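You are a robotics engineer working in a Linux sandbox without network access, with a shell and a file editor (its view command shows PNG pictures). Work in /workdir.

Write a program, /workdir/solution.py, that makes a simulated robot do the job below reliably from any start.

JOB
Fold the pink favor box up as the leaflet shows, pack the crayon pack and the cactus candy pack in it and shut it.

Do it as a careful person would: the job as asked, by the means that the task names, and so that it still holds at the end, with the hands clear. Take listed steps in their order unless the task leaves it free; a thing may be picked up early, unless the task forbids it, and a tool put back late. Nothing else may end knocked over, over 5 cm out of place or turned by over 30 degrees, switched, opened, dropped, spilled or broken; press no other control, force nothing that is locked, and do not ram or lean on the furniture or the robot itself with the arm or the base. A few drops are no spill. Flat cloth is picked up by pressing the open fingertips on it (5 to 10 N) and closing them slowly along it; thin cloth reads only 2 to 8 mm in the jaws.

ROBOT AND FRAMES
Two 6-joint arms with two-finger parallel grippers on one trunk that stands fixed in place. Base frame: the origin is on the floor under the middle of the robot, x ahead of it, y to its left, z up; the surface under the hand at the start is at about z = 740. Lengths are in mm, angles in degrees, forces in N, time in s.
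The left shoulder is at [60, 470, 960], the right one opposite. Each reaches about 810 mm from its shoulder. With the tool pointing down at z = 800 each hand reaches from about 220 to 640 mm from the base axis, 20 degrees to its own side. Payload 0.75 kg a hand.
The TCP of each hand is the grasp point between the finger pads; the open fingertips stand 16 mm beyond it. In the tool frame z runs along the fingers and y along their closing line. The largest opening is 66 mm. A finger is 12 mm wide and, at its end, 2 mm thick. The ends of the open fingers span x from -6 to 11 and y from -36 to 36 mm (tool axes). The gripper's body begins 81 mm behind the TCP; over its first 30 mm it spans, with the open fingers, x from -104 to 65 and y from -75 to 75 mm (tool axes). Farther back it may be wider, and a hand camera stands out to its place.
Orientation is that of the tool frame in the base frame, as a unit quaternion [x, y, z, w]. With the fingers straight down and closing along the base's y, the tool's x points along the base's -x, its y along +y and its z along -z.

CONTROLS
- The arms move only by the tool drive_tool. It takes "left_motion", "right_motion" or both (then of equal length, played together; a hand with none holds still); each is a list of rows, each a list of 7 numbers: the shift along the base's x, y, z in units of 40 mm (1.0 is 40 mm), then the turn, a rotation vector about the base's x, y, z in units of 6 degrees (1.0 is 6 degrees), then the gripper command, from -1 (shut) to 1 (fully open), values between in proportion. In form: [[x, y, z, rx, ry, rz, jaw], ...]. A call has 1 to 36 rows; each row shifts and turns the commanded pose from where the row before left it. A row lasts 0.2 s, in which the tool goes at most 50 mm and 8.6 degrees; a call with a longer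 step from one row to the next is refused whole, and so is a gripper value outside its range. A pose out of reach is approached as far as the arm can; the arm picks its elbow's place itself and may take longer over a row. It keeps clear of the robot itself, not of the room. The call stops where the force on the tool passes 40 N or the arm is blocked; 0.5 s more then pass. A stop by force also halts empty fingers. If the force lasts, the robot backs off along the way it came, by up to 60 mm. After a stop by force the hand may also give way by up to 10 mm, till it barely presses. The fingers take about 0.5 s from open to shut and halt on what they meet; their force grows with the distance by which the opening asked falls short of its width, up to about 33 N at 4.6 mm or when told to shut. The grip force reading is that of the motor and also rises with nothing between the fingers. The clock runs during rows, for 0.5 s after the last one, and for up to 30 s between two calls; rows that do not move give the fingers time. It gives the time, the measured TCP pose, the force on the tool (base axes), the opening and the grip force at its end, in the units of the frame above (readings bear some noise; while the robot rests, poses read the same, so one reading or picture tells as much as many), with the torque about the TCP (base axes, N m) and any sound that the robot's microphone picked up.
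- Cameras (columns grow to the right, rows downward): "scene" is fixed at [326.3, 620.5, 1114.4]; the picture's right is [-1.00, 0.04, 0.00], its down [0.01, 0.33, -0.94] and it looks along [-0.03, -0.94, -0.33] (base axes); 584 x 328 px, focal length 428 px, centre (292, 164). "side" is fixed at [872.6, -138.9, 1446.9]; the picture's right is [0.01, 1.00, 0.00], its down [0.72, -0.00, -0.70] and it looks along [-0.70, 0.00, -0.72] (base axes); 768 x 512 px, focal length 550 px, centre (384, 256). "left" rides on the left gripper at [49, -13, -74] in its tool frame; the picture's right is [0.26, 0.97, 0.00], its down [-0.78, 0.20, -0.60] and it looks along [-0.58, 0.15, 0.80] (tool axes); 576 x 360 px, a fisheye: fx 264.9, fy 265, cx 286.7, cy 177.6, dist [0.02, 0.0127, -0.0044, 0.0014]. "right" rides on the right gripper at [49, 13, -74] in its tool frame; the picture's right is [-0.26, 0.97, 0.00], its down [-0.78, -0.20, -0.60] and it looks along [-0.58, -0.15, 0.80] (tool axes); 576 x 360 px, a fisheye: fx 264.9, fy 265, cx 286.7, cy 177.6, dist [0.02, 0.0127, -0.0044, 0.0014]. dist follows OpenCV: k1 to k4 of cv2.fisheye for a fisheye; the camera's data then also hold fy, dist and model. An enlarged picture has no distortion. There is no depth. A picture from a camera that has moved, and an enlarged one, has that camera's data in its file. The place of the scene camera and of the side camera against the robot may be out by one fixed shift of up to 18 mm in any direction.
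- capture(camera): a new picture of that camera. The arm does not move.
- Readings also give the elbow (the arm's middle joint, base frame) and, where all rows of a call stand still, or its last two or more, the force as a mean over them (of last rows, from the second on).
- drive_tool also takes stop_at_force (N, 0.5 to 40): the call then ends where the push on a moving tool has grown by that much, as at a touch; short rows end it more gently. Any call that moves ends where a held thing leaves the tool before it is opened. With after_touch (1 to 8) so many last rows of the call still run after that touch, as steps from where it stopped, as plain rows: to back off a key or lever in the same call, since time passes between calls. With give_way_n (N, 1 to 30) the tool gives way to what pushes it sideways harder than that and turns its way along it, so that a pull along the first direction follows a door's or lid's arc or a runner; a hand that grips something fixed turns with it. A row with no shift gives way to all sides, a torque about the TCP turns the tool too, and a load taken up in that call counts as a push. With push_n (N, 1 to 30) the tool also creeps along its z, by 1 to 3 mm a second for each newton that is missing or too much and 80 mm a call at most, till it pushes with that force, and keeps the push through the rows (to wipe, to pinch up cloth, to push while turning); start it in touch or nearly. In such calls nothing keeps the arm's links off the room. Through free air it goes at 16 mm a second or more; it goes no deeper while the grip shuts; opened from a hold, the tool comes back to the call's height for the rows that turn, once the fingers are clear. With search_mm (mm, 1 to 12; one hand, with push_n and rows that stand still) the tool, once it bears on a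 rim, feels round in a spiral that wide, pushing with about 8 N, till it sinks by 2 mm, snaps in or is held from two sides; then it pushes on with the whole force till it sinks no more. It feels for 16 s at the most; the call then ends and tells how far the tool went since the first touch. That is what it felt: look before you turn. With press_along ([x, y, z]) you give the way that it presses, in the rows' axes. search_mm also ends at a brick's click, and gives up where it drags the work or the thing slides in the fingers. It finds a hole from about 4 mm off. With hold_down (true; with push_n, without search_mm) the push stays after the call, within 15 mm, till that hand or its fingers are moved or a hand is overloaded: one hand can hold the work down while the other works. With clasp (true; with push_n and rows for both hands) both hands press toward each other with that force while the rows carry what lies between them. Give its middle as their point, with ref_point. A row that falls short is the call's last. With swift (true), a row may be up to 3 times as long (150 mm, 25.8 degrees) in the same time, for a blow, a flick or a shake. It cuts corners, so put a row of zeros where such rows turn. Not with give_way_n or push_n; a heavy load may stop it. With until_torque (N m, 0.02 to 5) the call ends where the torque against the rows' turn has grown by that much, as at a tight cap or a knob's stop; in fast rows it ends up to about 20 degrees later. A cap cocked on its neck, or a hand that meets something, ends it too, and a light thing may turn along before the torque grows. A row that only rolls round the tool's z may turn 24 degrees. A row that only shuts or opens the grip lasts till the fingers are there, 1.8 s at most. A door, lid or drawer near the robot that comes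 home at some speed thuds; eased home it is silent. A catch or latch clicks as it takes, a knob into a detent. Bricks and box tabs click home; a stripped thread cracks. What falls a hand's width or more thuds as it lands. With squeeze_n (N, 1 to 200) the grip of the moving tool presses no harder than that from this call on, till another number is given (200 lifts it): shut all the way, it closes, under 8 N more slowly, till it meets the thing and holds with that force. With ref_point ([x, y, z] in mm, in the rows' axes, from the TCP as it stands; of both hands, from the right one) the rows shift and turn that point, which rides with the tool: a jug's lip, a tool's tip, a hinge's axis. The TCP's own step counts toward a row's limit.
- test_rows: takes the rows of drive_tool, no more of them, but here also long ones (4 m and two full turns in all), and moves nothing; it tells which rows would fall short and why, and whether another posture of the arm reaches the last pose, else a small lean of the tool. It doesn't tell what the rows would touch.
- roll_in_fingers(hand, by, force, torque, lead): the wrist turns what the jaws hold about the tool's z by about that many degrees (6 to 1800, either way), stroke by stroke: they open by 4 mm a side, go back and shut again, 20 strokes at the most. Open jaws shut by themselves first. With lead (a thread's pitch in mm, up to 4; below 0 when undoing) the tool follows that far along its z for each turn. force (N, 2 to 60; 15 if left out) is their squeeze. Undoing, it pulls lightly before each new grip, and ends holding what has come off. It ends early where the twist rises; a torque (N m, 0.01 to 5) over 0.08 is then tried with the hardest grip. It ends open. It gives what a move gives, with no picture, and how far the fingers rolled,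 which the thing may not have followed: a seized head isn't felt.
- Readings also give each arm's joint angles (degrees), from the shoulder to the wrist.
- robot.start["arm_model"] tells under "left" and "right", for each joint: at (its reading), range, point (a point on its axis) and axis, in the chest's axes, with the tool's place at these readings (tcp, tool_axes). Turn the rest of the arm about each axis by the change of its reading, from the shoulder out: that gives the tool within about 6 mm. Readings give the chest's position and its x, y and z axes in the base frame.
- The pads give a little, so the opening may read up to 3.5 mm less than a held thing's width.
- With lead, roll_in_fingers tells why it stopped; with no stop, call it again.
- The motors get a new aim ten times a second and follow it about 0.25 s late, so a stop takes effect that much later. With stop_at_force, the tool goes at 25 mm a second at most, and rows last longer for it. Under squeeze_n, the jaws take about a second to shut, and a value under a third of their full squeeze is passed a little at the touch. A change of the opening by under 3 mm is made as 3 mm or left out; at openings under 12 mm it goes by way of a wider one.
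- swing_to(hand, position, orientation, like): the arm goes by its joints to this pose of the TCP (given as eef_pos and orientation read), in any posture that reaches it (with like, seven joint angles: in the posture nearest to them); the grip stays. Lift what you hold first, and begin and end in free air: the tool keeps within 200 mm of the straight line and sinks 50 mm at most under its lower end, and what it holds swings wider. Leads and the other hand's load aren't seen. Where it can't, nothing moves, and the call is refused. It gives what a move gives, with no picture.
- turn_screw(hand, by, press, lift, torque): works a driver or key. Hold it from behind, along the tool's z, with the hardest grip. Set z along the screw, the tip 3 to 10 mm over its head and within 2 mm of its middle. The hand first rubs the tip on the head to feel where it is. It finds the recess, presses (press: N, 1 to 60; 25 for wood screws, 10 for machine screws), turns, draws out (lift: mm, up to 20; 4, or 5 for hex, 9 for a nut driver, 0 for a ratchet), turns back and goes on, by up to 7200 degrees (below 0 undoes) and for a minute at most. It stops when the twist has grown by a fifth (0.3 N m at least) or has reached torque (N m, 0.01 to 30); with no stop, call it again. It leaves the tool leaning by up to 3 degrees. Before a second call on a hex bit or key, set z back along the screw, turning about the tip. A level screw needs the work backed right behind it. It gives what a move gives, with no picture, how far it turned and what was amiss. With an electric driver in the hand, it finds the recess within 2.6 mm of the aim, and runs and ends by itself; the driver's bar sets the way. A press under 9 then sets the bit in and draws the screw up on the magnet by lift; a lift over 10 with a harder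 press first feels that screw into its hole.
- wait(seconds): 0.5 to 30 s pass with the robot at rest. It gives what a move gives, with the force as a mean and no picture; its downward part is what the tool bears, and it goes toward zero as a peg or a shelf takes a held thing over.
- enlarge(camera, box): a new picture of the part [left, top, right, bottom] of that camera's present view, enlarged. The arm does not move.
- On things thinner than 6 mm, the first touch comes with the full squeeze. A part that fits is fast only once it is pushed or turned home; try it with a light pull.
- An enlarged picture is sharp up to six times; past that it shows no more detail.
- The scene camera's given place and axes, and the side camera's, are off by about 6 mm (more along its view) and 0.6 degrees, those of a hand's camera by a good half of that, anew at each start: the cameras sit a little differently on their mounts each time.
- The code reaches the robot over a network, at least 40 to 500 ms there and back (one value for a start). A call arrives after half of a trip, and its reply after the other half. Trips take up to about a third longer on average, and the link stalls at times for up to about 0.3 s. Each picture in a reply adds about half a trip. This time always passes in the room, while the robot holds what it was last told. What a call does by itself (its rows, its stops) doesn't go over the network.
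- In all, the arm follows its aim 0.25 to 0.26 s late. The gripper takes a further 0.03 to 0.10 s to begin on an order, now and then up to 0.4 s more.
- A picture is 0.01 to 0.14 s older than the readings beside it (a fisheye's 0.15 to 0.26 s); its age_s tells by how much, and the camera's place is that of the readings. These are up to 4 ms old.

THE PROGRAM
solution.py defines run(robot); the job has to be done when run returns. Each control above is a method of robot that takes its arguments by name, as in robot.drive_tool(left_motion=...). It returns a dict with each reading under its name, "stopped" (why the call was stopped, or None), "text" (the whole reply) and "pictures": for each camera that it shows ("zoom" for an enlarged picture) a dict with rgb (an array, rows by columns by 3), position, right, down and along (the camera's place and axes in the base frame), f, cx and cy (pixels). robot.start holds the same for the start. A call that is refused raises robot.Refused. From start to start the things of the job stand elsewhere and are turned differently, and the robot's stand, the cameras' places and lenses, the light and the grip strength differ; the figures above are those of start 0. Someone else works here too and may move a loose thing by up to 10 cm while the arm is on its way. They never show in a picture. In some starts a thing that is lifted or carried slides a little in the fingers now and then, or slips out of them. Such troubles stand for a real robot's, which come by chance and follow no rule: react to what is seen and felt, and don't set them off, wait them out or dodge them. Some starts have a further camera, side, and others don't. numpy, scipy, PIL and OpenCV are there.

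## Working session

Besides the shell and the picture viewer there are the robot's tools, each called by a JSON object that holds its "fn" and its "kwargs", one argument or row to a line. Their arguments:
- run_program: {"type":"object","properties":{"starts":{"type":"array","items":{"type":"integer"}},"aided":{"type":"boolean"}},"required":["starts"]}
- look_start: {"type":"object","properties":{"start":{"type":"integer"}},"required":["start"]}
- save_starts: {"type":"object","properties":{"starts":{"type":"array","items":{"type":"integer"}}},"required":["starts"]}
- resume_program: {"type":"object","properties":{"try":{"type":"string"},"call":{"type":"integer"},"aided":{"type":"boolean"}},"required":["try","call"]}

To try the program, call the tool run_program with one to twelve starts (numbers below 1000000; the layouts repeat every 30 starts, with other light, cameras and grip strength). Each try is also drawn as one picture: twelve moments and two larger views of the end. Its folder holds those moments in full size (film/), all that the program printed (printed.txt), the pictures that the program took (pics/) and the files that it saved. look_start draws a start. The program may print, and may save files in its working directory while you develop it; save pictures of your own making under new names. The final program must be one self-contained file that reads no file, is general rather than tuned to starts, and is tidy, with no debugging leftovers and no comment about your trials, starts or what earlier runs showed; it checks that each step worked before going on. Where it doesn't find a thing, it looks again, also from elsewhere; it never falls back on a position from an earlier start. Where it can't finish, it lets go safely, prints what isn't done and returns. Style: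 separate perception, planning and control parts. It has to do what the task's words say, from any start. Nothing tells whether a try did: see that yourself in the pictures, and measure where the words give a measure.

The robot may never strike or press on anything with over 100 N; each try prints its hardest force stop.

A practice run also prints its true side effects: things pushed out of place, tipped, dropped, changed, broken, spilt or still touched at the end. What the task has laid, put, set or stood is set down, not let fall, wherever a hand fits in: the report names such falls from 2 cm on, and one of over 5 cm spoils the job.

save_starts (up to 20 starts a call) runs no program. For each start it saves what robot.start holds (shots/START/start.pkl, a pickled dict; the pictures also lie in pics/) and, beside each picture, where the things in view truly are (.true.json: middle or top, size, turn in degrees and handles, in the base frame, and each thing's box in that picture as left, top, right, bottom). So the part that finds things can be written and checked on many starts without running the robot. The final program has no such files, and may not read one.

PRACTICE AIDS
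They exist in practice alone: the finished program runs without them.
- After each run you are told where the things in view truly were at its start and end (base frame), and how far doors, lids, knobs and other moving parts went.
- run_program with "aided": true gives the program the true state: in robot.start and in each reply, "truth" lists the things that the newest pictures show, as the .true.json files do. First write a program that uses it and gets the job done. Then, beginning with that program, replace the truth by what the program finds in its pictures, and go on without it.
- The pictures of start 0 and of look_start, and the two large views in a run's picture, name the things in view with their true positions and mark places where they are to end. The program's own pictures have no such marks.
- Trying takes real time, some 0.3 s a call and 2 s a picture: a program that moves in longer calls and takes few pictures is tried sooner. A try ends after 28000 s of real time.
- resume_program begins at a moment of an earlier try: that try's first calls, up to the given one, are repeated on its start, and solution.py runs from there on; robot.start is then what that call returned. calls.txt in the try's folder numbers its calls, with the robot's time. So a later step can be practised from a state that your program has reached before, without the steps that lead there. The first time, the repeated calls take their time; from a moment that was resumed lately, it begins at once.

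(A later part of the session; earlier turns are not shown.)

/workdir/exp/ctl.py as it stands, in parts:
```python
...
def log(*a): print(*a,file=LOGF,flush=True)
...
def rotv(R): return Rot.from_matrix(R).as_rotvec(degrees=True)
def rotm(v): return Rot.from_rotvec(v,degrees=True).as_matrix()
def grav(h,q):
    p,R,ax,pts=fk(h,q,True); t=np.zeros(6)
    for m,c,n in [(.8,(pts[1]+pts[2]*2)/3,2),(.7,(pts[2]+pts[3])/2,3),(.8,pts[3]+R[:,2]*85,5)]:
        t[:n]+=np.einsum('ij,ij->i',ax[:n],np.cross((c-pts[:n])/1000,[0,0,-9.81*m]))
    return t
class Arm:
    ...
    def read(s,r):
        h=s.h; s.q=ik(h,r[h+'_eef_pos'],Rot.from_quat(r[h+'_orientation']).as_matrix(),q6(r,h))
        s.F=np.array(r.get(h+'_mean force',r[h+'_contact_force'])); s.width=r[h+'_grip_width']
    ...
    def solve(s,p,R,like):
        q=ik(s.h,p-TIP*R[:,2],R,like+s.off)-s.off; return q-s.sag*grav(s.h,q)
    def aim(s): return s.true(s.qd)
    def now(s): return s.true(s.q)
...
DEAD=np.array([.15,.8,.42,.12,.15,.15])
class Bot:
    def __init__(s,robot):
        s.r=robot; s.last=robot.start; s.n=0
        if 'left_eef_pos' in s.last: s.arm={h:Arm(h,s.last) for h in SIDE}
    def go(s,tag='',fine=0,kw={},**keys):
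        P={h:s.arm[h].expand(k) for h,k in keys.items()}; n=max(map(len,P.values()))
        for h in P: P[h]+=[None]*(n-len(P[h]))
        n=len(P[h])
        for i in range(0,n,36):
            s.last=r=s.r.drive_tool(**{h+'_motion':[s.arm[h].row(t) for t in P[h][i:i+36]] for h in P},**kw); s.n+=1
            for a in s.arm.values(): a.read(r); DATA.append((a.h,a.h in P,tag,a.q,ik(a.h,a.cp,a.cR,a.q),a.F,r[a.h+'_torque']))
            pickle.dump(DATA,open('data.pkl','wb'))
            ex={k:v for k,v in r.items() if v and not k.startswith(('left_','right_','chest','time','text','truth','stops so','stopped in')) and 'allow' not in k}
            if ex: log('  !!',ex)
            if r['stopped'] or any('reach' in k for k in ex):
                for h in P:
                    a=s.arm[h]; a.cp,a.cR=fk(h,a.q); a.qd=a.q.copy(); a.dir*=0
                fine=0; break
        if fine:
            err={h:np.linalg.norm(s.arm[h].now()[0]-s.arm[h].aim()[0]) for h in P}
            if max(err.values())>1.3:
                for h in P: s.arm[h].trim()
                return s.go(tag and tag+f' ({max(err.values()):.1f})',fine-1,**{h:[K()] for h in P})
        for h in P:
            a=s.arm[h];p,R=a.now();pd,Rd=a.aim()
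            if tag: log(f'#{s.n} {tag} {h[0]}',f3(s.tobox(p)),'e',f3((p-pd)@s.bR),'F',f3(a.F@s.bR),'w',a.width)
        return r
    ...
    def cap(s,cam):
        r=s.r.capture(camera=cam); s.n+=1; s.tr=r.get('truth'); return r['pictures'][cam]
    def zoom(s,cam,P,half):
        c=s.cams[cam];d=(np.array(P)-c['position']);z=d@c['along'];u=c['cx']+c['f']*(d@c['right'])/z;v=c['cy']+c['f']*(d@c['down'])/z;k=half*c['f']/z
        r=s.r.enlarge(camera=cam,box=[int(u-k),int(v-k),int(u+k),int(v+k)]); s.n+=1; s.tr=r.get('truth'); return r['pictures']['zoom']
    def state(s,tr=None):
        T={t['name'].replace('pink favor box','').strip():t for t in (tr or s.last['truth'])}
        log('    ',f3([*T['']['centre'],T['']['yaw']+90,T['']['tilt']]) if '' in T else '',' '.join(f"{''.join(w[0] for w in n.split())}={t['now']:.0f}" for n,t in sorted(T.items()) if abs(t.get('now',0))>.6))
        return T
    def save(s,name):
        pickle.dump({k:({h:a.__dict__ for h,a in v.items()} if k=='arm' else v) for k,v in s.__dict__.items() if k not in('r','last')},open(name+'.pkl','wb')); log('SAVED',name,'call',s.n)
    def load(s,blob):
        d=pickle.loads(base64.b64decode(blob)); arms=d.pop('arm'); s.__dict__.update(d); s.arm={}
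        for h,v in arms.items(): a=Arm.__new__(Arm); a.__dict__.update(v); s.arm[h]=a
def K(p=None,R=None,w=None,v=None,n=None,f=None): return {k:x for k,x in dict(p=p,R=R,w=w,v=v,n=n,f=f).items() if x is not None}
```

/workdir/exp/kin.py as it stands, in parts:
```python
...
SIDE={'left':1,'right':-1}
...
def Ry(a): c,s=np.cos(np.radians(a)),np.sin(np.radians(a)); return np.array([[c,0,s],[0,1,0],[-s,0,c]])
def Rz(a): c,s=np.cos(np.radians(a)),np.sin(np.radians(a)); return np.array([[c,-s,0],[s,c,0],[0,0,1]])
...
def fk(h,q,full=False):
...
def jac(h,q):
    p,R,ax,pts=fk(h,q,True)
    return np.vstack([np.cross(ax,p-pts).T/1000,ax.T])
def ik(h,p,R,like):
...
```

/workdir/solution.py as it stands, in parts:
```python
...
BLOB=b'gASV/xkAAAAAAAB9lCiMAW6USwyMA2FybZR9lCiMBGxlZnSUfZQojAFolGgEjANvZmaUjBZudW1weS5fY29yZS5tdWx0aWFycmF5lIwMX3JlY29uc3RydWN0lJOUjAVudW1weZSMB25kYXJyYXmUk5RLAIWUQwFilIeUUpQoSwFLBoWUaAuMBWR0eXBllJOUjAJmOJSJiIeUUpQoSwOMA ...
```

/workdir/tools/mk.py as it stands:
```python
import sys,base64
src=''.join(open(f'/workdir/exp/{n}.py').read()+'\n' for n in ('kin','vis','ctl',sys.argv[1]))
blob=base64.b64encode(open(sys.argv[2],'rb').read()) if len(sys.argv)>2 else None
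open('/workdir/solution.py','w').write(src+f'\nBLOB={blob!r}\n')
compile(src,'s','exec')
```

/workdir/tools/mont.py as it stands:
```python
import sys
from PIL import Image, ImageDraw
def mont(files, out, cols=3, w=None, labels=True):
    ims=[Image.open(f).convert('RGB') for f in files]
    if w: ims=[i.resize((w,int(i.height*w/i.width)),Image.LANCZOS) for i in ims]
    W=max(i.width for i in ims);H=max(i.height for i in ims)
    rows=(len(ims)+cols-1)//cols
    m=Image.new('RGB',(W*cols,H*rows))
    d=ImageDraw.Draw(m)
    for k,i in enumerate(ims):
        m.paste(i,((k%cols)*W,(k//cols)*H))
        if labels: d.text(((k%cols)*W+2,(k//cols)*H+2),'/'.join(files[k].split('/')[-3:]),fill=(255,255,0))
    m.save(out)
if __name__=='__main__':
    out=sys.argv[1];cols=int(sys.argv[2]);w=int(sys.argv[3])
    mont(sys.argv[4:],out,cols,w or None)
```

View /workdir/tmp/m.png

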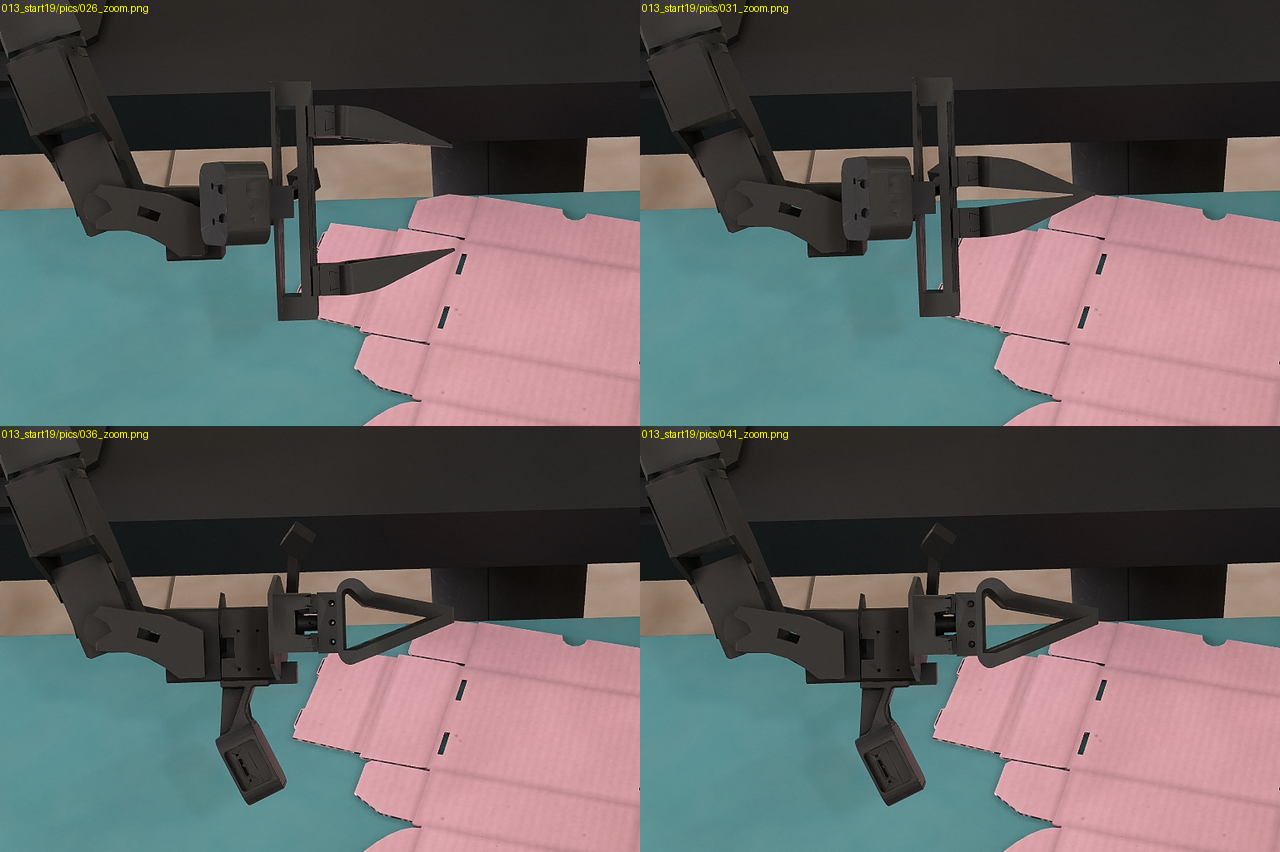

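```bash
cd /workdir
cat > exp/box.py <<'E'
def _sym(h): return [(a,b) for a,b in h]+[(a,-b) for a,b in h[::-1]]
# panel: parent, hinge origin in the parent (along, across), heading of the panel in the parent, outline (along, across)
PANELS={'floor':(None,(0,0),0,_sym([(-56.5,88.3),(56.5,88.3)])),
 'front':('floor',(-56.5,0),180,_sym([(0,85),(54.2,85),(54.2,10.5),(49,9.1),(45.2,5.3),(43.8,.1)])),
 'back':('floor',(56.5,0),0,_sym([(0,85),(55.1,85)])),
 'lid':('back',(55.1,0),0,_sym([(0,77.3),(109.4,77.3)])),
 'tuck':('lid',(109.4,0),0,_sym([(0,72.2),(26,72.2),(33.2,71),(40.8,65.8),(45.4,58.7),(46.9,51)]))}
for _n,_s in (('l',1),('r',-1)):
    _ear=[(0,2.5),(48.2,2.5),(52,6.5),(52,36.1),(27,50.3),(0,51.9)]
    PANELS[_n+'fe']=('front',(0,-85*_s),-90*_s,[(a,_s*b) for a,b in _ear])
    PANELS[_n+'be']=('back',(0,85*_s),90*_s,[(a,-_s*b) for a,b in _ear])
    PANELS[_n+'ow']=('floor',(0,88.3*_s),90*_s,_sym([(0,57.6),(55,57.6)]))
    PANELS[_n+'wt']=(_n+'ow',(55,0),0,_sym([(0,53.6),(6.8,53.3)]))
    PANELS[_n+'iw']=(_n+'wt',(6.8,0),0,_sym([(0,53.3),(52.4,50.7),(52.4,41),(55.4,38.5),(55.4,20.8),(52.4,17.8)]))
    PANELS[_n+'lw']=('lid',(0,76.6*_s),90*_s,[(a,-_s*b) for a,b in [(0,1.4),(8.1,3),(15.2,6.6),(23.6,13.7),(30.8,21.9),(38.2,33.2),(46,46.7),(46,85.1),(0,102)]])
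def frames(ang,c=np.zeros(3),R=np.eye(3)):
    F={'floor':(c+R[:,2]*1.4,R)}
    for n,(par,o,hd,_) in PANELS.items():
        if par: p,M=F[par]; F[n]=(p+M[:,:2]@o,M@Rz(hd)@Ry(-ang.get(n,0)))
    return F
def att(s,out=0,back=0,turn=0):
    """Hand attitude: body leaning out to its side and back to the lid; turn 0 = jaws across, fisheye in front; 90 = fisheye outside."""
    return Rot.from_rotvec([-s*out,back,0],degrees=True).as_matrix()@Rz(-s*turn)@np.diag([-1.,1,-1])
E
cat > tools/geo.py <<'E'
import cv2
from scipy.spatial import cKDTree
exec(open('/workdir/exp/kin.py').read()); exec(open('/workdir/exp/box.py').read())
np.set_printoptions(precision=0,suppress=True,linewidth=200)
def loft(secs,d=5):
    P=[]
    for a,b in zip(secs,secs[1:]):
        for t in np.linspace(0,1,int(abs(a[0]-b[0])/d)+2):
            z,x0,x1,y0,y1=np.array(a)*(1-t)+np.array(b)*t
            xs=np.linspace(x0,x1,int(abs(x1-x0)/d)+2);ys=np.linspace(y0,y1,int(abs(y1-y0)/d)+2)
            P+=[(x,y,z) for i,x in enumerate(xs) for j,y in enumerate(ys) if t in(0,1) or i in(0,len(xs)-1) or j in(0,len(ys)-1)]
    return np.array(P)
FING=loft([(0,-2,8,0,2),(-58,-24,24,8,25),(-68,-27,27,10,26),(-73,-19,19,10,26),(-87,-19,19,8,26)],4)
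BODY={'rail':loft([(-87,-22,19,-75,75),(-105,-22,19,-75,75),(-110,-35,29,-75,75),(-115,-35,29,-75,75)],6),
 'd405':loft([(-106,-104,-100,-26,26),(-130,-117,-62,-26,26),(-150,-78,-40,-26,26)],6),
 'wrist':loft([(-100,-40,-20,-15,15),(-116,-40,18,-36,36),(-165,-40,12,-38,38),(-245,-37,15,-38,38)],8)}
EYE=loft([(-88,50,56,-11,11),(-100,30,64,-11,11),(-110,48,54,-11,11)])
def hand(s,p,R,w):
    f=np.vstack([(FING+[0,w/2,0])*[1,k,1] for k in(1,-1)])
    return {n:q@R.T+p for n,q in dict(BODY,eye=EYE+[0,-13*s,0],fing=f[f[:,2]<-14],tip=f[f[:,2]>=-14]).items()}
def pdist(n,fr,P):
    q=(P-fr[0])@fr[1];O=np.array(PANELS[n][3],float);A=O;B=np.roll(O,-1,0);d=B-A
    r=q[:,None,:2]-A;t=np.clip((r*d).sum(2)/((d*d).sum(1)+1e-9),0,1);e=np.linalg.norm(r-t[...,None]*d,axis=2).min(1)
    ins=(((A[:,1]>q[:,1:2])!=(B[:,1]>q[:,1:2]))&(r[...,0]<d[:,0]*r[...,1]/(d[:,1]+1e-12))).sum(1)%2==1
    return np.hypot(np.where(ins,0,e),q[:,2]).min()-1.4
def check(ang,L=None,R=None,x0=345,lim=14,show=True,y0=0):
    F=frames(ang);H={};out=[];js=''
    for h,k in(('left',L),('right',R)):
        if k is None: continue
        s=SIDE[h];p=np.array(k[0],float);H[h]=hand(s,p,k[1],k[2])
        t=p+[x0,y0,740]-16*k[1][:,2];q=ik(h,t,k[1],np.array([58,30,90,0,60,0]));rr=np.linalg.norm(t-HAND*k[1][:,2]-[60,470*s,960])
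        js+=f' {h[0]}:reach{rr:.0f} q{q[3:]}'; out.append((596-rr,h[0]+'.reach'))
        for n,P in H[h].items():
            if n=='tip': continue
            if n!='fing': out.append((P[:,2].min(),f'{h[0]}.{n}/table'))
            out.append((np.maximum(P[:,0]+x0-150,P[:,2]-93).min(),f'{h[0]}.{n}/plate'))
            for m in F:
                if F[m][0][2]>2 or abs(F[m][1][2,2])<.999: out.append((pdist(m,F[m],P)+(8 if n=='fing' else 0),f'{h[0]}.{n}/{m}'))
    if len(H)==2:
        for n,P in H['left'].items():
            T=cKDTree(P)
            for m,Q in H['right'].items(): out.append((T.query(Q,distance_upper_bound=60)[0].min()-3,f'l.{n}/r.{m}'))
    out.sort()
    if show: print(' '.join(f'{n}={d-(8 if ".fing/" in n and n.count(".")==1 and "plate" not in n else 0):.0f}' for d,n in out[:6] if d<lim),'|',js)
    return out
E
sed -i "s/('kin','vis','ctl',sys.argv\[1\])/('kin','vis','box','ctl',*sys.argv[1].split(','))/" tools/mk.py
cat > tmp/d1.py <<'E'
exec(open('/workdir/tools/geo.py').read())
c=lambda a:np.cos(np.radians(a));s=lambda a:np.sin(np.radians(a))
for turn in (0,90,180,-90):
  print('turn',turn)
  for th,v,out,back in ((25,-72,60,0),(50,-72,65,0),(75,-72,60,15),(100,-70,50,20),(130,-70,40,10),(170,-70,30,0)):
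    print(th,end=' ');check(dict(back=th,rlw=25,liw=16,riw=16),L=([0,147,3],att(1,30,0,90),66),R=([56.5+45*c(th)+5*s(th),v,1.4+45*s(th)-5*c(th)],att(-1,out,back,turn),0),x0=320)
E
python3 tmp/d1.py
```

```text
turn 0
25 r.rail/table=-6 r.fing/rbe=-1 r.fing/rlw=-1 r.fing/back=-0 l.fing/liw=3 r.fing/lid=5 |  l:reach339 q[  72.   24. -117.] r:reach428 q[ 99.  49. -54.]
50 r.rail/table=1 r.fing/rlw=-1 r.fing/rbe=-1 r.fing/back=-1 r.rail/riw=8 l.fing/liw=3 |  l:reach339 q[  72.   24. -117.] r:reach415 q[104.  54. -58.]
75 r.rail/rlw=4 r.fing/rlw=-1 r.fing/rbe=-1 r.fing/back=-1 l.fing/liw=3 r.fing/lid=3 |  l:reach339 q[  72.   24. -117.] r:reach441 q[ 84.  59. -34.]
100 l.d405/llw=4 r.fing/rbe=-0 r.fing/back=1 r.fing/lid=1 r.fing/rlw=2 l.fing/liw=3 |  l:reach339 q[  72.   24. -117.] r:reach449 q[ 70.  57. -18.]
130 r.fing/back=3 l.fing/liw=3 r.fing/rbe=5 r.fing/rlw=5 r.fing/lid=6 |  l:reach339 q[  72.   24. -117.] r:reach419 q[ 65.  41. -13.]
170 l.fing/liw=3 |  l:reach339 q[  72.   24. -117.] r:reach400 q[54. 25. -1.]
turn 90
25 r.fing/rbe=-1 r.fing/rlw=-1 r.fing/back=-0 r.eye/table=10 l.fing/liw=3 r.fing/lid=5 |  l:reach339 q[  72.   24. -117.] r:reach428 q[-81. -49.  36.]
50 r.fing/rbe=-1 r.fing/rlw=-1 r.fing/back=-1 l.fing/liw=3 r.fing/lid=4 r.eye/riw=13 |  l:reach339 q[  72.   24. -117.] r:reach415 q[-76. -54.  32.]
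75 r.fing/rlw=-1 r.fing/rbe=-1 r.fing/back=1 l.fing/liw=3 r.fing/lid=3 |  l:reach339 q[  72.   24. -117.] r:reach441 q[  84.   59. -124.]
100 l.d405/llw=4 r.fing/rbe=-1 r.fing/back=1 l.fing/liw=3 r.rail/rlw=12 r.fing/lid=4 |  l:reach339 q[  72.   24. -117.] r:reach449 q[  70.   57. -108.]
130 r.fing/rbe=2 l.fing/liw=3 r.fing/back=4 |  l:reach339 q[  72.   24. -117.] r:reach419 q[  65.   41. -103.]
170 l.fing/liw=3 |  l:reach339 q[  72.   24. -117.] r:reach400 q[ 54.  25. -91.]
turn 180
25 r.rail/table=-6 r.fing/rlw=-1 r.fing/rbe=-1 r.fing/back=-0 l.fing/liw=3 r.fing/lid=4 |  l:reach339 q[  72.   24. -117.] r:reach428 q[ 99.  49. 126.]
50 r.rail/table=1 r.rail/riw=2 r.fing/rbe=-1 r.fing/rlw=-1 r.fing/back=-0 l.fing/liw=3 |  l:reach339 q[  72.   24. -117.] r:reach415 q[104.  54. 122.]
75 r.rail/rlw=2 r.fing/rlw=-1 r.fing/rbe=-1 r.fing/back=0 l.fing/liw=3 r.fing/lid=3 |  l:reach339 q[  72.   24. -117.] r:reach441 q[ 84.  59. 146.]
100 l.d405/llw=4 r.fing/rbe=1 r.fing/back=2 l.fing/liw=3 r.fing/lid=5 r.fing/rlw=5 |  l:reach339 q[  72.   24. -117.] r:reach449 q[ 70.  57. 162.]
130 l.fing/liw=3 r.fing/back=4 r.fing/rbe=5 |  l:reach339 q[  72.   24. -117.] r:reach419 q[-115.  -41.  -13.]
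170 l.fing/liw=3 |  l:reach339 q[  72.   24. -117.] r:reach400 q[-126.  -25.   -1.]
turn -90
25 r.d405/table=-21 r.fing/rbe=-1 r.fing/rlw=-1 r.fing/back=-0 l.fing/liw=3 r.fing/lid=5 |  l:reach339 q[  72.   24. -117.] r:reach428 q[99. 49. 36.]
50 r.d405/table=-18 r.fing/rlw=-1 r.fing/rbe=-1 r.fing/back=-1 r.fing/lid=2 l.fing/liw=3 |  l:reach339 q[  72.   24. -117.] r:reach415 q[104.  54.  32.]
75 r.d405/table=-1 r.fing/rlw=-1 r.fing/rbe=-0 r.fing/back=1 r.fing/lid=1 l.fing/liw=3 |  l:reach339 q[  72.   24. -117.] r:reach441 q[84. 59. 56.]
100 l.d405/llw=4 r.fing/rbe=0 r.fing/back=1 l.fing/liw=3 r.fing/lid=4 r.fing/rlw=5 |  l:reach339 q[  72.   24. -117.] r:reach449 q[70. 57. 72.]
130 l.fing/liw=3 r.fing/back=4 r.fing/rbe=5 |  l:reach339 q[  72.   24. -117.] r:reach419 q[65. 41. 77.]
170 l.fing/liw=3 |  l:reach339 q[  72.   24. -117.] r:reach400 q[54. 25. 89.]
```

```bash
cd /workdir && cat > exp/com.py <<'E'
Z=np.array([0,0,1.])
cs=lambda a:np.cos(np.radians(a)); sn=lambda a:np.sin(np.radians(a))
def rebox(b,cam=None):
    if cam: b.cap(cam)
    T=b.state(b.tr if cam else None)
    if '' in T: b.bc=np.array(T['']['centre'][:2]+[740.]);b.bR=Rz(T['']['yaw']+90)
    else: log('no box in truth')
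def B(b,h,p=None,a=None,w=None,v=None,fin=0,n=None):
    """Key in the box frame, mirrored for the hand: p=(u, outward, z); fin: offset of the tool's middle from p along the jaw line."""
    s=SIDE[h]; st=b.__dict__.setdefault('mem',{}).setdefault(h,{})
    if a is not None: st['a']=a
    R=b.bR@att(s,*st['a'])
    return K(None if p is None else b.P(p[0],s*p[1],p[2])+R[:,1]*s*fin,R,w,v,n)
def mv(b,tag,fine=0,L=None,R=None,both=None,st=False,**kw):
    ks={h:[B(b,h,*k) if isinstance(k,tuple) else k for k in x] for h,x in (('left',L or both),('right',R or both)) if x}
    r=b.go(tag,fine,kw,**ks)
    if st: b.state()
    return r
def lift_edges(b,u,ev,r,ths):
    mv(b,'over',2,both=[((u,ev+8,50),(10,0,0),66,None,-33),((u,ev+6,8),None,None,None,-33)])
    mv(b,'',both=[((u,ev+6,-3),None,None,20,-33)])
    p={h:b.arm[h].now()[0] for h in SIDE}; V={h:-SIDE[h]*b.bR[:,1] for h in SIDE}
    b.go('in',**{h:[K(p[h],n=1),K(p[h]+15*V[h],v=20)] for h in SIDE}); a0=0
    for th in ths:
        b.go('',**{h:[K(p[h]+15*V[h]+r*(V[h]*(1-cs(a))+Z*sn(a)),v=25) for a in np.arange(a0,th+1,5)] for h in SIDE}); b.state(); a0=th
    b.go('',**{h:[K(b.arm[h].aim()[0]-25*V[h]+10*Z,v=60),K(b.arm[h].aim()[0]-35*V[h]+30*Z)] for h in SIDE}); rebox(b)
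E
cat > exp/e8.py <<'E'
def run(robot):
    b=Bot(robot); b.load(BLOB)
    for i in range(2):
        mv(b,'',both=[((0,115,40),(25,0,90),66)])
        mv(b,'press',both=[((0,115,-10),None,None,40)])
        b.bc=np.array([290,0,740.]);b.bR=Rz(0)
        mv(b,'drag',both=[((0,115,-10),None,None,40),((0,115,40),None,None,80)]); rebox(b)
    b.zoom('side',b.P(0,0,0),230)
    lift_edges(b,0,202.5,58,(25,50))
    b.zoom('side',b.P(170,0,0),140)
    lift_edges(b,178,122.6,46,(25,55))
    b.zoom('side',b.P(90,-50,30),130)
    mv(b,'',L=[((0,140,60),(35,0,90),66)],R=[((178,150,50),(58,10,90),0)])
    b.save('edges')
    mv(b,'hold',L=[((0,140,-22),None,None,60)],R=[((178,135,9),None,None,60)]);rebox(b)
    mv(b,'under',R=[((178,102,10),None,None,40),((170,85,35),None,None,40)],st=1)
    def arc(th,r,v): return (56.5+r*cs(th)+4*sn(th),v,1.4+r*sn(th)-4*cs(th))
    for th,r,v,a in ((30,105,68,(52,28,90)),(50,85,62,(46,38,90)),(75,72,58,(44,40,90)),(100,48,55,(36,36,80))):
        mv(b,f'arc{th}',R=[(arc(th,r,v),a,None,50)],st=1)
    b.cap('scene')
    b.bc=b.bc+[55,0,0]
    mv(b,'drag',L=[((0,140,-22),None,None,40)],R=[(arc(100,48,55),None,None,40)]); rebox(b)
    for th,r,v,a in ((125,46,45,(28,26,70)),(150,46,40,(22,15,70)),(170,46,40,(20,10,70)),(190,46,40,(20,10,70))):
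        mv(b,f'arc{th}',R=[(arc(th,r,v),a,None,50)],st=1)
    b.cap('scene')
    mv(b,'',R=[((45,40,45),(25,35,70)),((100,50,55),(35,35,70))]);rebox(b,'side')
    b.save('back')
E
python3 tools/mk.py com,e8 runs/005_start19/flat.pkl
cat > tools/last.sh <<'E'
cd /workdir; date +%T; d=$(ls -d runs/*|tail -1); cat $d/log.txt; tail -5 $d/printed.txt
f=$(ls $d/pics/*.png | tail -${1:-6}); python3 tools/mont.py tmp/m.png ${2:-3} ${3:-500} $f
E
```

```text
(no output)
```

{"fn": "resume_program", "kwargs": {
  "try": "005_start19",
  "call": 12,
  "aided": true
}}

```text
start 19: the program ran to its end; ended at 99 s after 41 calls; force stops 1, the hardest at 40 N; side effects: favor box left roll is still touched; picture: runs/014_start19/film.png
truly, at the start (base frame, mm): pink favor box middle [346.0, -62.0, 741.0], turned -110.0 degrees; crayon pack middle [344.0, 274.0, 749.0], turned 87.0 degrees; pink favor box inside top [349.0, -63.0, 743.0], turned -110.0 degrees; cactus candy pack middle [588.0, -273.0, 750.0], turned 172.0 degrees; pink favor box left inner wall middle [408.0, 104.0, 741.0], turned to 0.0 degrees (shut 90.0, open 0.0); pink favor box left wall top middle [397.0, 76.0, 741.0], turned to 0.0 degrees (shut 90.0, open 0.0); pink favor box left outer wall middle [386.0, 47.0, 741.0], turned to -0.0 degrees (shut 90.0, open 0.0); pink favor box left front ear middle [307.0, 70.0, 741.0], turned to -0.0 degrees (shut 90.0, open 0.0); pink favor box left back ear middle [462.0, 12.0, 741.0], turned to 0.0 degrees (shut 90.0, open 0.0); pink favor box right outer wall middle [305.0, -170.0, 741.0], turned to -0.0 degrees (shut 90.0, open 0.0); pink favor box right wall top middle [294.0, -199.0, 741.0], turned to 0.0 degrees (shut 90.0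, open 0.0); pink favor box right back ear middle [385.0, -194.0, 741.0], turned to 0.0 degrees (shut 90.0, open 0.0); pink favor box right inner wall middle [284.0, -228.0, 741.0], turned to 0.0 degrees (shut 90.0, open 0.0); pink favor box right front ear middle [230.0, -136.0, 741.0], turned to -0.0 degrees (shut 90.0, open 0.0); pink favor box back wall middle [425.0, -91.0, 741.0], turned to -0.0 degrees (shut 90.0, open 0.0); pink favor box front wall middle [267.0, -32.0, 741.0], turned to 0.0 degrees (shut 90.0, open 0.0)
truly, at the end (base frame, mm): pink favor box middle [351.0, -35.0, 742.0], turned -93.0 degrees; crayon pack middle [344.0, 274.0, 749.0], turned 87.0 degrees; pink favor box inside top [355.0, -35.0, 743.0], turned -93.0 degrees; cactus candy pack middle [588.0, -273.0, 750.0], turned 172.0 degrees; pink favor box left wall top middle [360.0, 112.0, 741.0], turned to 0.3 degrees (shut 90.0, open 0.0); pink favor box left inner wall middle [362.0, 142.0, 742.0], turned to 0.4 degrees (shut 90.0, open 0.0); pink favor box left outer wall middle [358.0, 81.0, 741.0], turned to -0.1 degrees (shut 90.0, open 0.0); pink favor box left back ear middle [440.0, 70.0, 742.0], turned to 0.1 degrees (shut 90.0, open 0.0); pink favor box back wall middle [435.0, -40.0, 742.0], turned to -0.0 degrees (shut 90.0, open 0.0); pink favor box right back ear middle [428.0, -149.0, 742.0], turned to 0.2 degrees (shut 90.0, open 0.0); pink favor box right lid wing middle [513.0, -141.0, 742.0], turned to 0.2 degrees (shut 90.0, open 0.0); pink favor box left front ear middle [275.0, 80.0, 742.0], turned to 0.1 degrees (shut 90.0, open 0.0); pink favor box lid middle [518.0, -44.0, 742.0], turned to 0.0 degrees (shut 90.0, open 0.0); pink favor box right outer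 wall middle [345.0, -151.0, 742.0], turned to 0.2 degrees (shut 90.0, open 0.0); pink favor box tuck flap middle [596.0, -49.0, 742.0], turned to 0.0 degrees (shut 90.0, open 0.0); pink favor box right wall top middle [343.0, -181.0, 742.0], turned to -0.5 degrees (shut 90.0, open 0.0)
truly, parts that move: pink favor box left inner wall turns from 90 (shut) to 0 (open) degrees: 0 at the start, -0.6 to 6.8 on the way, 0.4 at the end; pink favor box left wall top turns from 90 (shut) to 0 (open) degrees: 0 at the start, -0.9 to 7 on the way, 0.3 at the end; pink favor box left outer wall turns from 90 (shut) to 0 (open) degrees: -0 at the start, -0.1 to 3 on the way, -0.1 at the end; pink favor box left front ear turns from 90 (shut) to 0 (open) degrees: -0 at the start, -0 to 0.1 on the way, 0.1 at the end; pink favor box left back ear turns from 90 (shut) to 0 (open) degrees: 0 at the start, 0 to 0.1 on the way, 0.1 at the end; pink favor box right outer wall turns from 90 (shut) to 0 (open) degrees: -0 at the start, -0.1 to 1.1 on the way, 0.2 at the end; pink favor box right wall top turns from 90 (shut) to 0 (open) degrees: 0 at the start, -0.9 to 8.9 on the way, -0.5 at the end; pink favor box right back ear turns from 90 (shut) to 0 (open) degrees: 0 at the start, 0 to 0.2 on the way, 0.2 at the end
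```

```bash
sh /workdir/tools/last.sh
```

```text
12:11:53
#14 press l 0,116,1 e 0,1,11 F -13,7,18 w 64.7
#14 press r 1,-114,4 e 1,1,14 F -7,-19,28 w 65.2
#15 drag l -5,121,38 e -5,6,-2 F 2,-2,-6 w 65.8
#15 drag r -4,-120,37 e -4,-5,-3 F 0,3,-6 w 66.1
     301,4,742,-4,0 
#17 press l -0,115,3 e -0,-0,13 F -11,15,24 w 64.4
#17 press r -0,-113,4 e -0,2,14 F -12,-18,27 w 64.7
#18 drag l -6,120,38 e -6,5,-2 F 3,-2,-6 w 65.8
#18 drag r -5,-120,37 e -5,-5,-3 F 1,3,-6 w 66.1
     294,2,742,-1,0 
#22 over (7.1) (1.8) l -1,175,15 e -1,-1,1 F -2,2,4 w 65.8
#22 over (7.1) (1.8) r 1,-175,14 e 1,1,0 F -1,-0,2 w 66.1
#24 in l -1,166,2 e -1,6,-1 F -8,15,10 w 66.1
#24 in r 2,-166,4 e 1,-6,-1 F -5,-12,4 w 66.1
     294,1,741,-2,0 liw=7 low=3 lwt=7 riw=9 row=1 rwt=9
     294,-6,742,-1,0 low=1 lwt=-1 row=1 rwt=-1
     294,-6,742,-1,0 low=1 lwt=-1 row=1 rwt=-1
#31 over (9.7) (1.8) l 177,98,9 e -1,2,-5 F 11,-8,-3 w 65.8
#31 over (9.7) (1.8) r 178,-95,13 e -0,1,-1 F 4,3,-4 w 66.1
#33 in l 176,86,-1 e -0,2,-2 F -11,10,3 w 65.8
#33 in r 179,-79,7 e -0,-0,1 F -12,-10,2 w 66.1
     294,-7,742,-2,0 low=1 lwt=-1 row=1 rwt=-1
     294,-7,742,-2,0 low=1 lwt=-1 row=1 rwt=-1
     294,-7,742,-2,0 low=1 lwt=-1 row=1 rwt=-1
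SAVED edges call 38
  !! {'stopped': 'stopped in row 10 (left hand): the force on the tool passed its limit at 40 N (the readings are from after the stop); the commanded pose is now the measured one'}
#39 hold l 9,126,6 e 0,0,0 F -0,2,5 w 66.1
#39 hold r 177,-134,13 e 0,0,0 F -2,-0,1 w 0.9
     305,-17,742,-1,0 rwt=-1
#40 under r 172,-82,34 e 2,3,-1 F 11,4,-9 w 0.9
     305,-17,742,-1,0 
#41 arc30 r 154,-66,54 e 4,2,4 F -14,-7,4 w 0.9
     305,-17,742,-1,0 
#42 arc50 r 120,-60,69 e 5,2,5 F 3,2,-1 w 0.9
     305,-18,742,-1,0 rwt=-1
#43 arc75 r 83,-57,66 e 4,1,-4 F 13,8,-6 w 0.9
     305,-18,742,-1,0 rwt=-1
#44 arc100 r 56,-55,48 e 4,-0,-1 F 12,7,-5 w 0.9
     305,-18,742,-1,0 rwt=-1
#46 drag l 2,119,4 e 2,-21,26 F -19,7,33 w 66.1
#46 drag r 56,-54,52 e 4,1,2 F -12,-6,3 w 0.9
     350,-34,742,-3,0 
#47 arc125 r 36,-44,39 e 3,1,-2 F 12,9,-4 w 0.9
     350,-34,742,-3,0 
#48 arc150 r 23,-39,27 e 4,1,-1 F 10,8,-5 w 0.9
     351,-34,742,-3,0 
#49 arc170 r 15,-38,13 e 3,2,-1 F 10,8,-5 w 0.9
     351,-35,742,-3,0 
#50 arc190 r 14,-37,3 e 3,3,6 F 2,-1,4 w 0.9
     351,-35,742,-3,0 
     351,-35,742,-3,0 
SAVED back call 53
```

View /workdir/tmp/m.png

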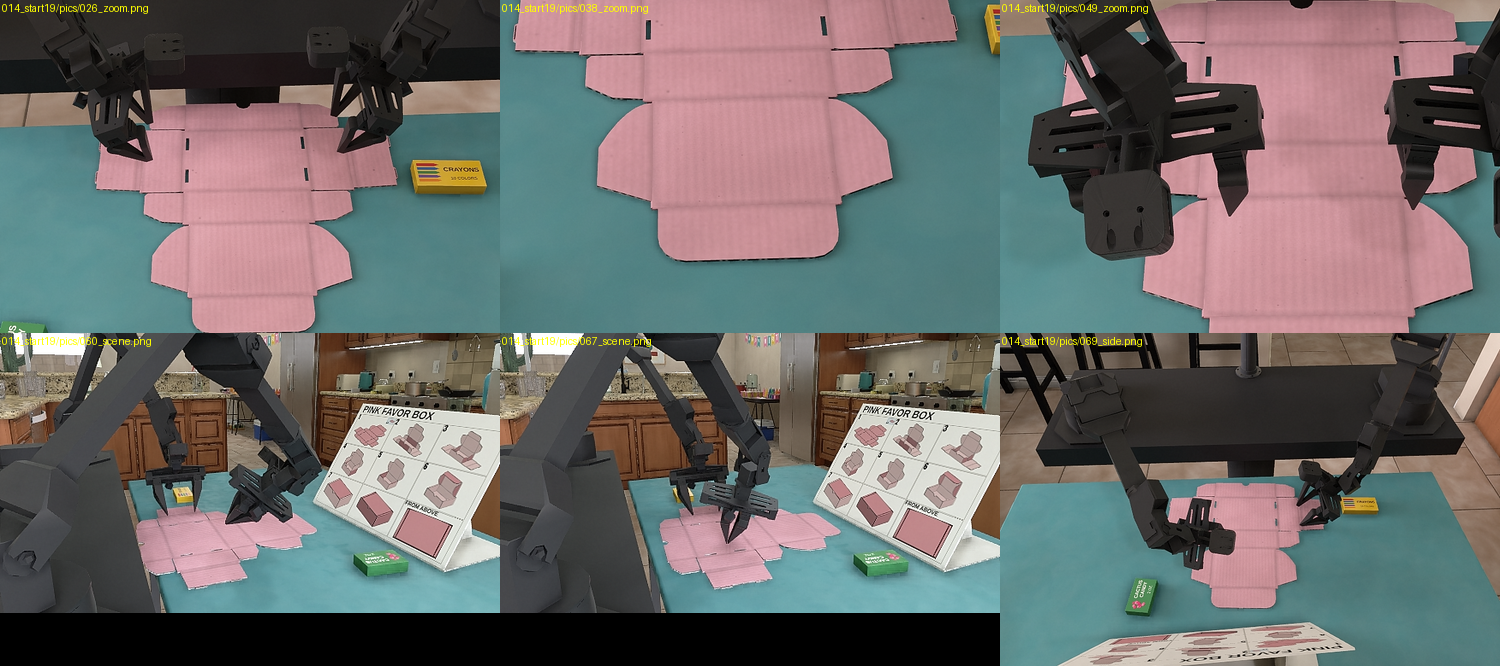

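```bash
cd /workdir && cat > tmp/stiff.py <<'E'
import sys,glob,pickle,os
os.chdir('/workdir/tmp')
exec(open('../exp/kin.py').read()); exec(open('../exp/ctl.py').read())
np.set_printoptions(precision=1,suppress=True,linewidth=200)
f=lambda v,p=1:' '.join(f'{x:5.{p}f}' for x in v)
D=pickle.load(open('../runs/014_start19/data.pkl','rb'))
d=[x for x in D if x[0]=='right']
for a,x in list(zip(d,d[1:]))[:21]:
    h,act,t,q,qs,F,T=x
    print(t[:5].ljust(5),f(qs-q,2),'|',f((q-a[3])[:5],0),'|',f(-jac(h,q)[:3,:3].T@F),'|',f(T,2))
E
python3 tmp/stiff.py
```

```text
press  0.60  2.91 -0.68  0.77 -2.12 -0.98 |     0     6    -1    13    -5 |   0.1   8.3  -1.9 | -0.49 -0.23 -0.27
drag   0.61 -1.04 -0.03 -0.44 -1.89  0.64 |    -2    -8     5    -5    11 |  -0.6  -2.1  -0.5 |  0.03 -0.18 -0.13
       0.72 -0.00 -0.50 -0.50 -1.92  0.71 |     1     0    -0    -1    -2 |   0.4  -1.3  -1.9 | -0.03  0.23  0.07
press  0.81  2.91 -0.50  2.06 -2.46 -1.88 |    -0     6    -0    16    -5 |  -0.4   6.9  -3.5 | -0.27 -0.60 -0.47
drag   0.52 -1.08 -0.03 -0.43 -1.83  0.57 |    -1    -6     1   -14     7 |  -0.2  -2.0  -0.2 |  0.01 -0.21 -0.04
over   0.27  1.38 -0.79 -0.45 -0.14  0.42 |    -0     0     2   -30     3 |   0.2   1.0   0.4 | -0.12  0.15  0.03
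over   0.05  1.30 -1.38 -0.17  0.29 -0.18 |     1     1    -1    -1    -1 |   0.1  -0.2  -2.9 |  0.01  0.12  0.01
over  -0.22  1.24 -1.08 -0.13  0.74  0.12 |    -0    -0    -0     1     0 |  -0.4   0.6  -0.0 |  0.05 -0.14 -0.02
       0.04  1.51 -1.00 -0.49 -0.10  0.71 |    -0     2    -0     1    -1 |  -0.1   1.1  -0.5 | -0.18  0.22  0.09
in     0.69  1.51 -1.96 -0.15  0.45  0.64 |     1     1    -2    -2     1 |   1.1  -0.8  -4.8 | -0.01 -0.17 -0.03
       0.73 -0.82 -1.81  0.43  0.03 -0.03 |     1    -3    -1    -2     5 |   1.9  -3.7  -5.1 | -0.02 -0.14 -0.09
      -0.01 -0.63 -1.36  0.07  0.56 -0.20 |     2    -1    -4    -1     4 |   0.0  -3.1  -2.5 |  0.17 -0.13 -0.06
      -0.21 -0.57 -0.21 -0.33  0.24 -0.51 |    -4    -8     5     0     3 |  -0.1  -0.8   2.6 |  0.19 -0.10 -0.11
over   0.20  1.08 -2.19 -0.33  0.66  0.24 |   -10    35   -47    -1    14 |  -0.1  -0.4  -3.5 | -0.15  0.14  0.05
over   0.27 -0.67 -2.13 -0.67  1.06  0.49 |     0     0    -1    -0     0 |   0.1  -2.7  -2.9 |  0.08 -0.08 -0.03
over   0.10 -0.81 -1.83 -0.69  1.30  0.41 |     0    -0     0    -0    -0 |   0.2  -1.0   0.8 | -0.03  0.06 -0.05
       0.08  1.30 -1.85 -0.48  0.91  0.19 |     0     1     0     0    -1 |   0.1   1.5   0.0 | -0.22  0.17  0.09
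in     0.21  1.29 -2.61 -0.46  1.48  0.28 |     1     2    -4    -1     2 |  -0.4  -1.6  -4.6 |  0.17 -0.16 -0.04
       0.28 -1.36 -2.14 -0.53  1.11  0.33 |     0    -0    -2    -0     3 |   0.4  -3.7  -2.1 |  0.11 -0.17 -0.06
       0.33  0.99 -2.04 -0.58  0.94  0.36 |     1    -0    -5    -0     4 |  -0.2  -2.1  -4.9 |  0.21 -0.16 -0.02
       0.09 -1.42 -1.31 -0.56  1.42  0.35 |    -3    -7     8     1    -1 |   0.3  -0.5   3.1 |  0.09 -0.25 -0.03
```

```bash
cd /workdir && cat > tmp/stiff.py <<'E'
import sys,glob,pickle,os
os.chdir('/workdir/tmp')
exec(open('../exp/kin.py').read()); exec(open('../exp/ctl.py').read())
f=lambda v,p=1:' '.join(f'{x:4.{p}f}' for x in v)
D=pickle.load(open('../runs/014_start19/data.pkl','rb'))
d=[x for x in D if x[0]=='right']
for i in (0,2,3,5,6,13,14,21,24,25,26,27,29,30,31,32):
    h,act,t,q,qs,F,T=d[i];a,b=fk(h,q),fk(h,qs)
    print(t[:6].ljust(6),f(b[0]-a[0]),'|',f(rotv(b[1]@a[1].T)),'|',f(qs-q),'|',f(q,0),'|',f(F,0))
E
python3 tmp/stiff.py
```

```text
        5.1  3.8  8.3 |  0.6 -2.1 -0.9 |  0.6 -1.0 -0.1 -3.4 -1.7  4.0 |   50   23  119   38   17  -60 |    4    6   -5
drag    5.0  5.1  8.0 |  0.9 -2.3 -0.4 |  0.6 -1.0 -0.0 -0.4 -1.9  0.6 |   48   21  123   45   22  -82 |    0    3   -6
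        4.7  6.2  3.0 |  0.6 -2.0 -0.3 |  0.7 -0.0 -0.5 -0.5 -1.9  0.7 |   49   21  122   44   20  -77 |   -1   -3   -2
drag    5.4  4.8  8.3 |  1.0 -2.3 -0.4 |  0.5 -1.1 -0.0 -0.4 -1.8  0.6 |   48   21  123   46   22  -82 |    1    3   -6
over    0.5  2.0 -6.1 | -0.5  0.2  0.2 |  0.3  1.4 -0.8 -0.4 -0.1  0.4 |   48   21  125   16   25   34 |    0   -1    3
        2.7  0.1  4.5 |  0.3 -0.6  0.5 | -0.2 -0.6 -0.2 -0.3  0.2 -0.5 |   48   12  121   12   36   40 |    6    8   -5
over    4.9  5.6  0.2 |  0.1 -0.4  0.2 |  0.2  1.1 -2.2 -0.3  0.7  0.2 |   38   47   75   11   50   31 |  -10   -9    4
        4.1  2.9 19.8 |  0.5 -1.2  0.2 |  0.1 -1.4 -1.3 -0.6  1.4  0.4 |   38   42   71   11   58   33 |   11    9   -4
under   2.0  2.4 13.4 |  0.5 -1.0 -0.3 |  0.2 -1.7  0.6  0.3 -0.3  0.1 |   22   50   86   77   56 -121 |   12    4   -9
arc30  -2.7  1.3 -3.1 | -0.1  0.5  0.7 |  0.2  0.6 -0.5 -0.2  0.6  0.2 |   24   55   70   64   71  -97 |  -14   -6    4
arc50  -3.0  1.0 -0.2 | -0.2  0.3  0.5 |  0.3  0.0  0.1 -0.2  0.3  0.2 |   27   55   67   60   79  -87 |    3    2   -1
arc75  -1.6  3.1 14.3 |  0.7 -1.0  0.4 |  0.4 -1.9  0.7  0.1  0.1  0.0 |   30   52   75   60   77  -87 |   13    8   -6
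drag   -0.1 -0.8 -2.2 | -0.1  0.4 -0.4 | -0.1  0.2  0.3  0.3 -0.2  0.1 |   31   56   63   51   78  -69 |  -13   -6    3
arc125  0.9  2.9 12.6 |  1.1 -0.9 -0.4 |  0.1 -1.7  0.7  0.6 -0.4 -0.1 |   35   45   81   43   62  -56 |   13    8   -4
arc150 -0.5  4.4 11.6 |  1.3 -0.9 -0.6 |  0.3 -1.7  0.8  0.8 -0.8  0.0 |   41   40   88   34   49  -50 |   10    7   -5
arc170  0.4  4.3 11.7 |  1.3 -0.8 -0.6 |  0.2 -1.6  0.6  0.9 -0.6  0.0 |   44   39   92   31   42  -47 |   10    7   -5
```

```bash
cd /workdir && python3 - <<'E'
s=open('exp/ctl.py').read()
a=s.index("    def row"); b=s.index("class Bot")
s=s[:a]+'''    x=np.r_[.15,.9,.5,.15,.2,.15, 0,-.07,0,0,0,0, np.zeros(6)]; P=np.diag(np.r_[.1,.25,.2,.1,.1,.1, 0,.04,.06,.3,.3,0, 4,4,6,.7,.7,.7]**2); tr=np.zeros(6)
    def row(s,t):
        if t is not None:
            q=s.solve(t[0],t[1],s.qd); d=q-s.qd; s.dir=np.clip(s.dir+d/.15,-1,1); s.tr=s.tr*np.exp(-np.abs(d).max()/12); s.qd=q; s.w=t[2]
        p,R=fk(s.h,s.qd+s.x[:6]*s.dir+s.x[6:12]*grav(s.h,s.qd)+s.tr); p=p+s.x[12:15]; R=rotm(s.x[15:])@R
        a=np.round((p-s.cp)/40,2); b=np.round(rotv(R@s.cR.T)/6,2)
        s.cp=s.cp+a*40; s.cR=rotm(b*6)@s.cR
        return [float(x) for x in (*a,*b,round(float(np.clip(s.w/33-1,-1,1)),2))]
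    def learn(s):
        p,R=fk(s.h,s.q); y=np.r_[s.cp-p,rotv(s.cR@R.T)]; J=jac(s.h,s.q)*np.r_[[17.45]*3,[1]*3][:,None]
        H=np.c_[J*s.dir,J*grav(s.h,s.q),np.eye(6)]; N=J@np.diag(np.array([.15,.4,.3,.6,.6,.6])**2)@J.T+np.eye(6)*.05
        G=s.P@H.T@np.linalg.inv(H@s.P@H.T+N); s.x=s.x+G@(y-H@s.x); s.P=s.P-G@H@s.P
        s.tr=np.linalg.solve(J.T@J+.01*np.eye(6),J.T@(y-H@s.x))
    def trim(s):
        e=(s.qd-s.q); flip=(np.abs(e)>[.07,.07,.1,.4,.25,.6])&(np.sign(e)!=s.dir)
        s.dir=np.where(flip,np.sign(e),s.dir); s.tr=np.where(flip,0,s.tr)
    def reset(s):
        s.cp,s.cR=fk(s.h,s.q); s.qd=s.q.copy(); s.dir=np.zeros(6); s.tr=np.zeros(6); s.x=np.r_[s.x[:12],np.zeros(6)]
        s.P=s.P.copy(); s.P[12:]=0; s.P[:,12:]=0; s.P[12:,12:]=np.diag([9,9,16,.3,.3,.3])
'''+s[b:]
s=s.replace("a=s.arm[h]; a.cp,a.cR=fk(h,a.q); a.qd=a.q.copy(); a.dir*=0","s.arm[h].reset()")
s=s.replace("        if fine:\n","        if fine:\n            for h in P: s.arm[h].learn()\n")
s=s.replace("if max(err.values())>1.3:","if fine>0 and max(err.values())>2:")
s=s.replace("if ex: log('  !!',ex)","if ex: log('  !!',tag,str(ex)[:110])")
open('exp/ctl.py','w').write(s)
s=open('exp/com.py').read()
s=s[:s.index('def lift_edges')]+'''OTHER={'left':'right','right':'left'}
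def one(b,h,tag,keys,fine=0,**kw): return mv(b,tag,fine,**{h[0].upper():keys},**kw)
def press(b,hs,force,tag=''):
    for i in range(4):
        ks={}
        for h in hs:
            a=b.arm[h];p=a.aim()[0];k=1.8*(430/np.hypot(p[0]-60,p[1]-470*SIDE[h]))**2.5
            have=min(max(a.now()[0][2]-p[2],0)*k*1.3,a.F[2]) if i else 0
            if have<force*.8 and np.linalg.norm(a.F)<28: ks[h]=[K(p-Z*((force-have)/k*.8+(0 if i else p[2]-742)),v=50)]
        if not ks: break
        b.go(tag,**ks)
def pry(b,h,edge,inward,r,a,fin,hold,ha,ths=(25,55),over=22):
    """edge (u,out) and inward (du,dout) mirrored for h; hold mirrored for the other hand."""
    g=OTHER[h];e=np.array(edge)-6*np.array(inward);V=b.bR@[inward[0],SIDE[h]*inward[1],0];A,G=b.arm[h],b.arm[g]
    b.go('over',1,**{h:[B(b,h,(*e,50),a,66,None,fin),B(b,h,(*e,10),fin=fin)],g:[B(b,g,(*hold,50),ha,66),B(b,g,(*hold,12))]})
    press(b,[h],8,'touch'); press(b,[g],20,'hold')
    p=A.aim()[0];p[2]=A.now()[0][2]
    b.go('in',**{g:[K(G.aim()[0]-V*(6+over-6),v=30)],h:[K(n=3),K(p+6*V,n=1)]}); b.state(); a0=0
    for th in ths:
        b.go('lift',**{h:[K(p+6*V+r*(V*(1-cs(t))+Z*sn(t)),v=25) for t in np.arange(a0,th+1,5)]}); b.state(); a0=th
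    b.go('',**{h:[K(A.aim()[0]-35*V+5*Z,v=60),K(A.aim()[0]-45*V+30*Z)],g:[K(n=1),K(G.now()[0]+30*Z)]}); rebox(b)
'''
open('exp/com.py','w').write(s)
s=open('exp/e8.py').read()
a=s.index("    for i in range(2)");b=s.index("    mv(b,'under'")
s=s[:a]+'''    for i in range(2):
        mv(b,'free',-1,both=[((0,115,40),(15,0,90),66)])
        press(b,SIDE,10); z={h:b.arm[h].aim()[0][2]-740 for h in SIDE}
        b.bc=np.array([290,0,740.]);b.bR=Rz(0)
        b.go('drag',-1,**{h:[B(b,h,(0,115,z[h]),v=40),B(b,h,(0,115,40),v=80)] for h in SIDE}); rebox(b)
    b.save('placed')
    pry(b,'left',(0,202.5),(0,-1),58,(10,0,0),-33,(0,0),(20,0,90),(25,50))
    pry(b,'right',(0,202.5),(0,-1),58,(10,0,0),-33,(0,0),(20,0,90),(25,50))
    b.zoom('side',b.P(110,-50,0),150)
    pry(b,'right',(178,122.6),(0,-1),46,(10,0,0),-33,(178,60),(35,0,90))
    mv(b,'',-1,L=[((0,135,60),(30,0,90),66)],R=[((178,150,50),(58,10,90),0)])
    b.zoom('side',b.P(90,-50,30),130)
    b.save('edges')
    mv(b,'ready',1,L=[((0,135,20),)],R=[((178,135,10),None,None,60)]);press(b,['left'],20,'hold');rebox(b)
'''+s[b:]
s=s.replace("L=[((0,140,-22),None,None,40)]","L=[K(b.arm['left'].aim()[0]+[55,0,0],v=40)]")
s+="    for a in b.arm.values(): log(np.round(a.x,2).tolist())\n"
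open('exp/e8.py','w').write(s)
E
python3 tools/mk.py com,e8 runs/005_start19/flat.pkl
cat > tmp/d1.py <<'E'
exec(open('/workdir/tools/geo.py').read())
check({},L=([178,60,3],att(1,35,0,90),66),R=([178,-70,45],att(-1,10,0,0),66),x0=290)
check({},L=([0,0,3],att(1,20,0,90),66),R=([0,-140,45],att(-1,10,0,0),66),x0=290)
E
python3 tmp/d1.py
```

```text
 |  l:reach500 q[ 48.  39. -90.] r:reach547 q[ 8. 62. 38.]
 |  l:reach458 q[ 20.  31. -46.] r:reach374 q[11. 36. 44.]
```

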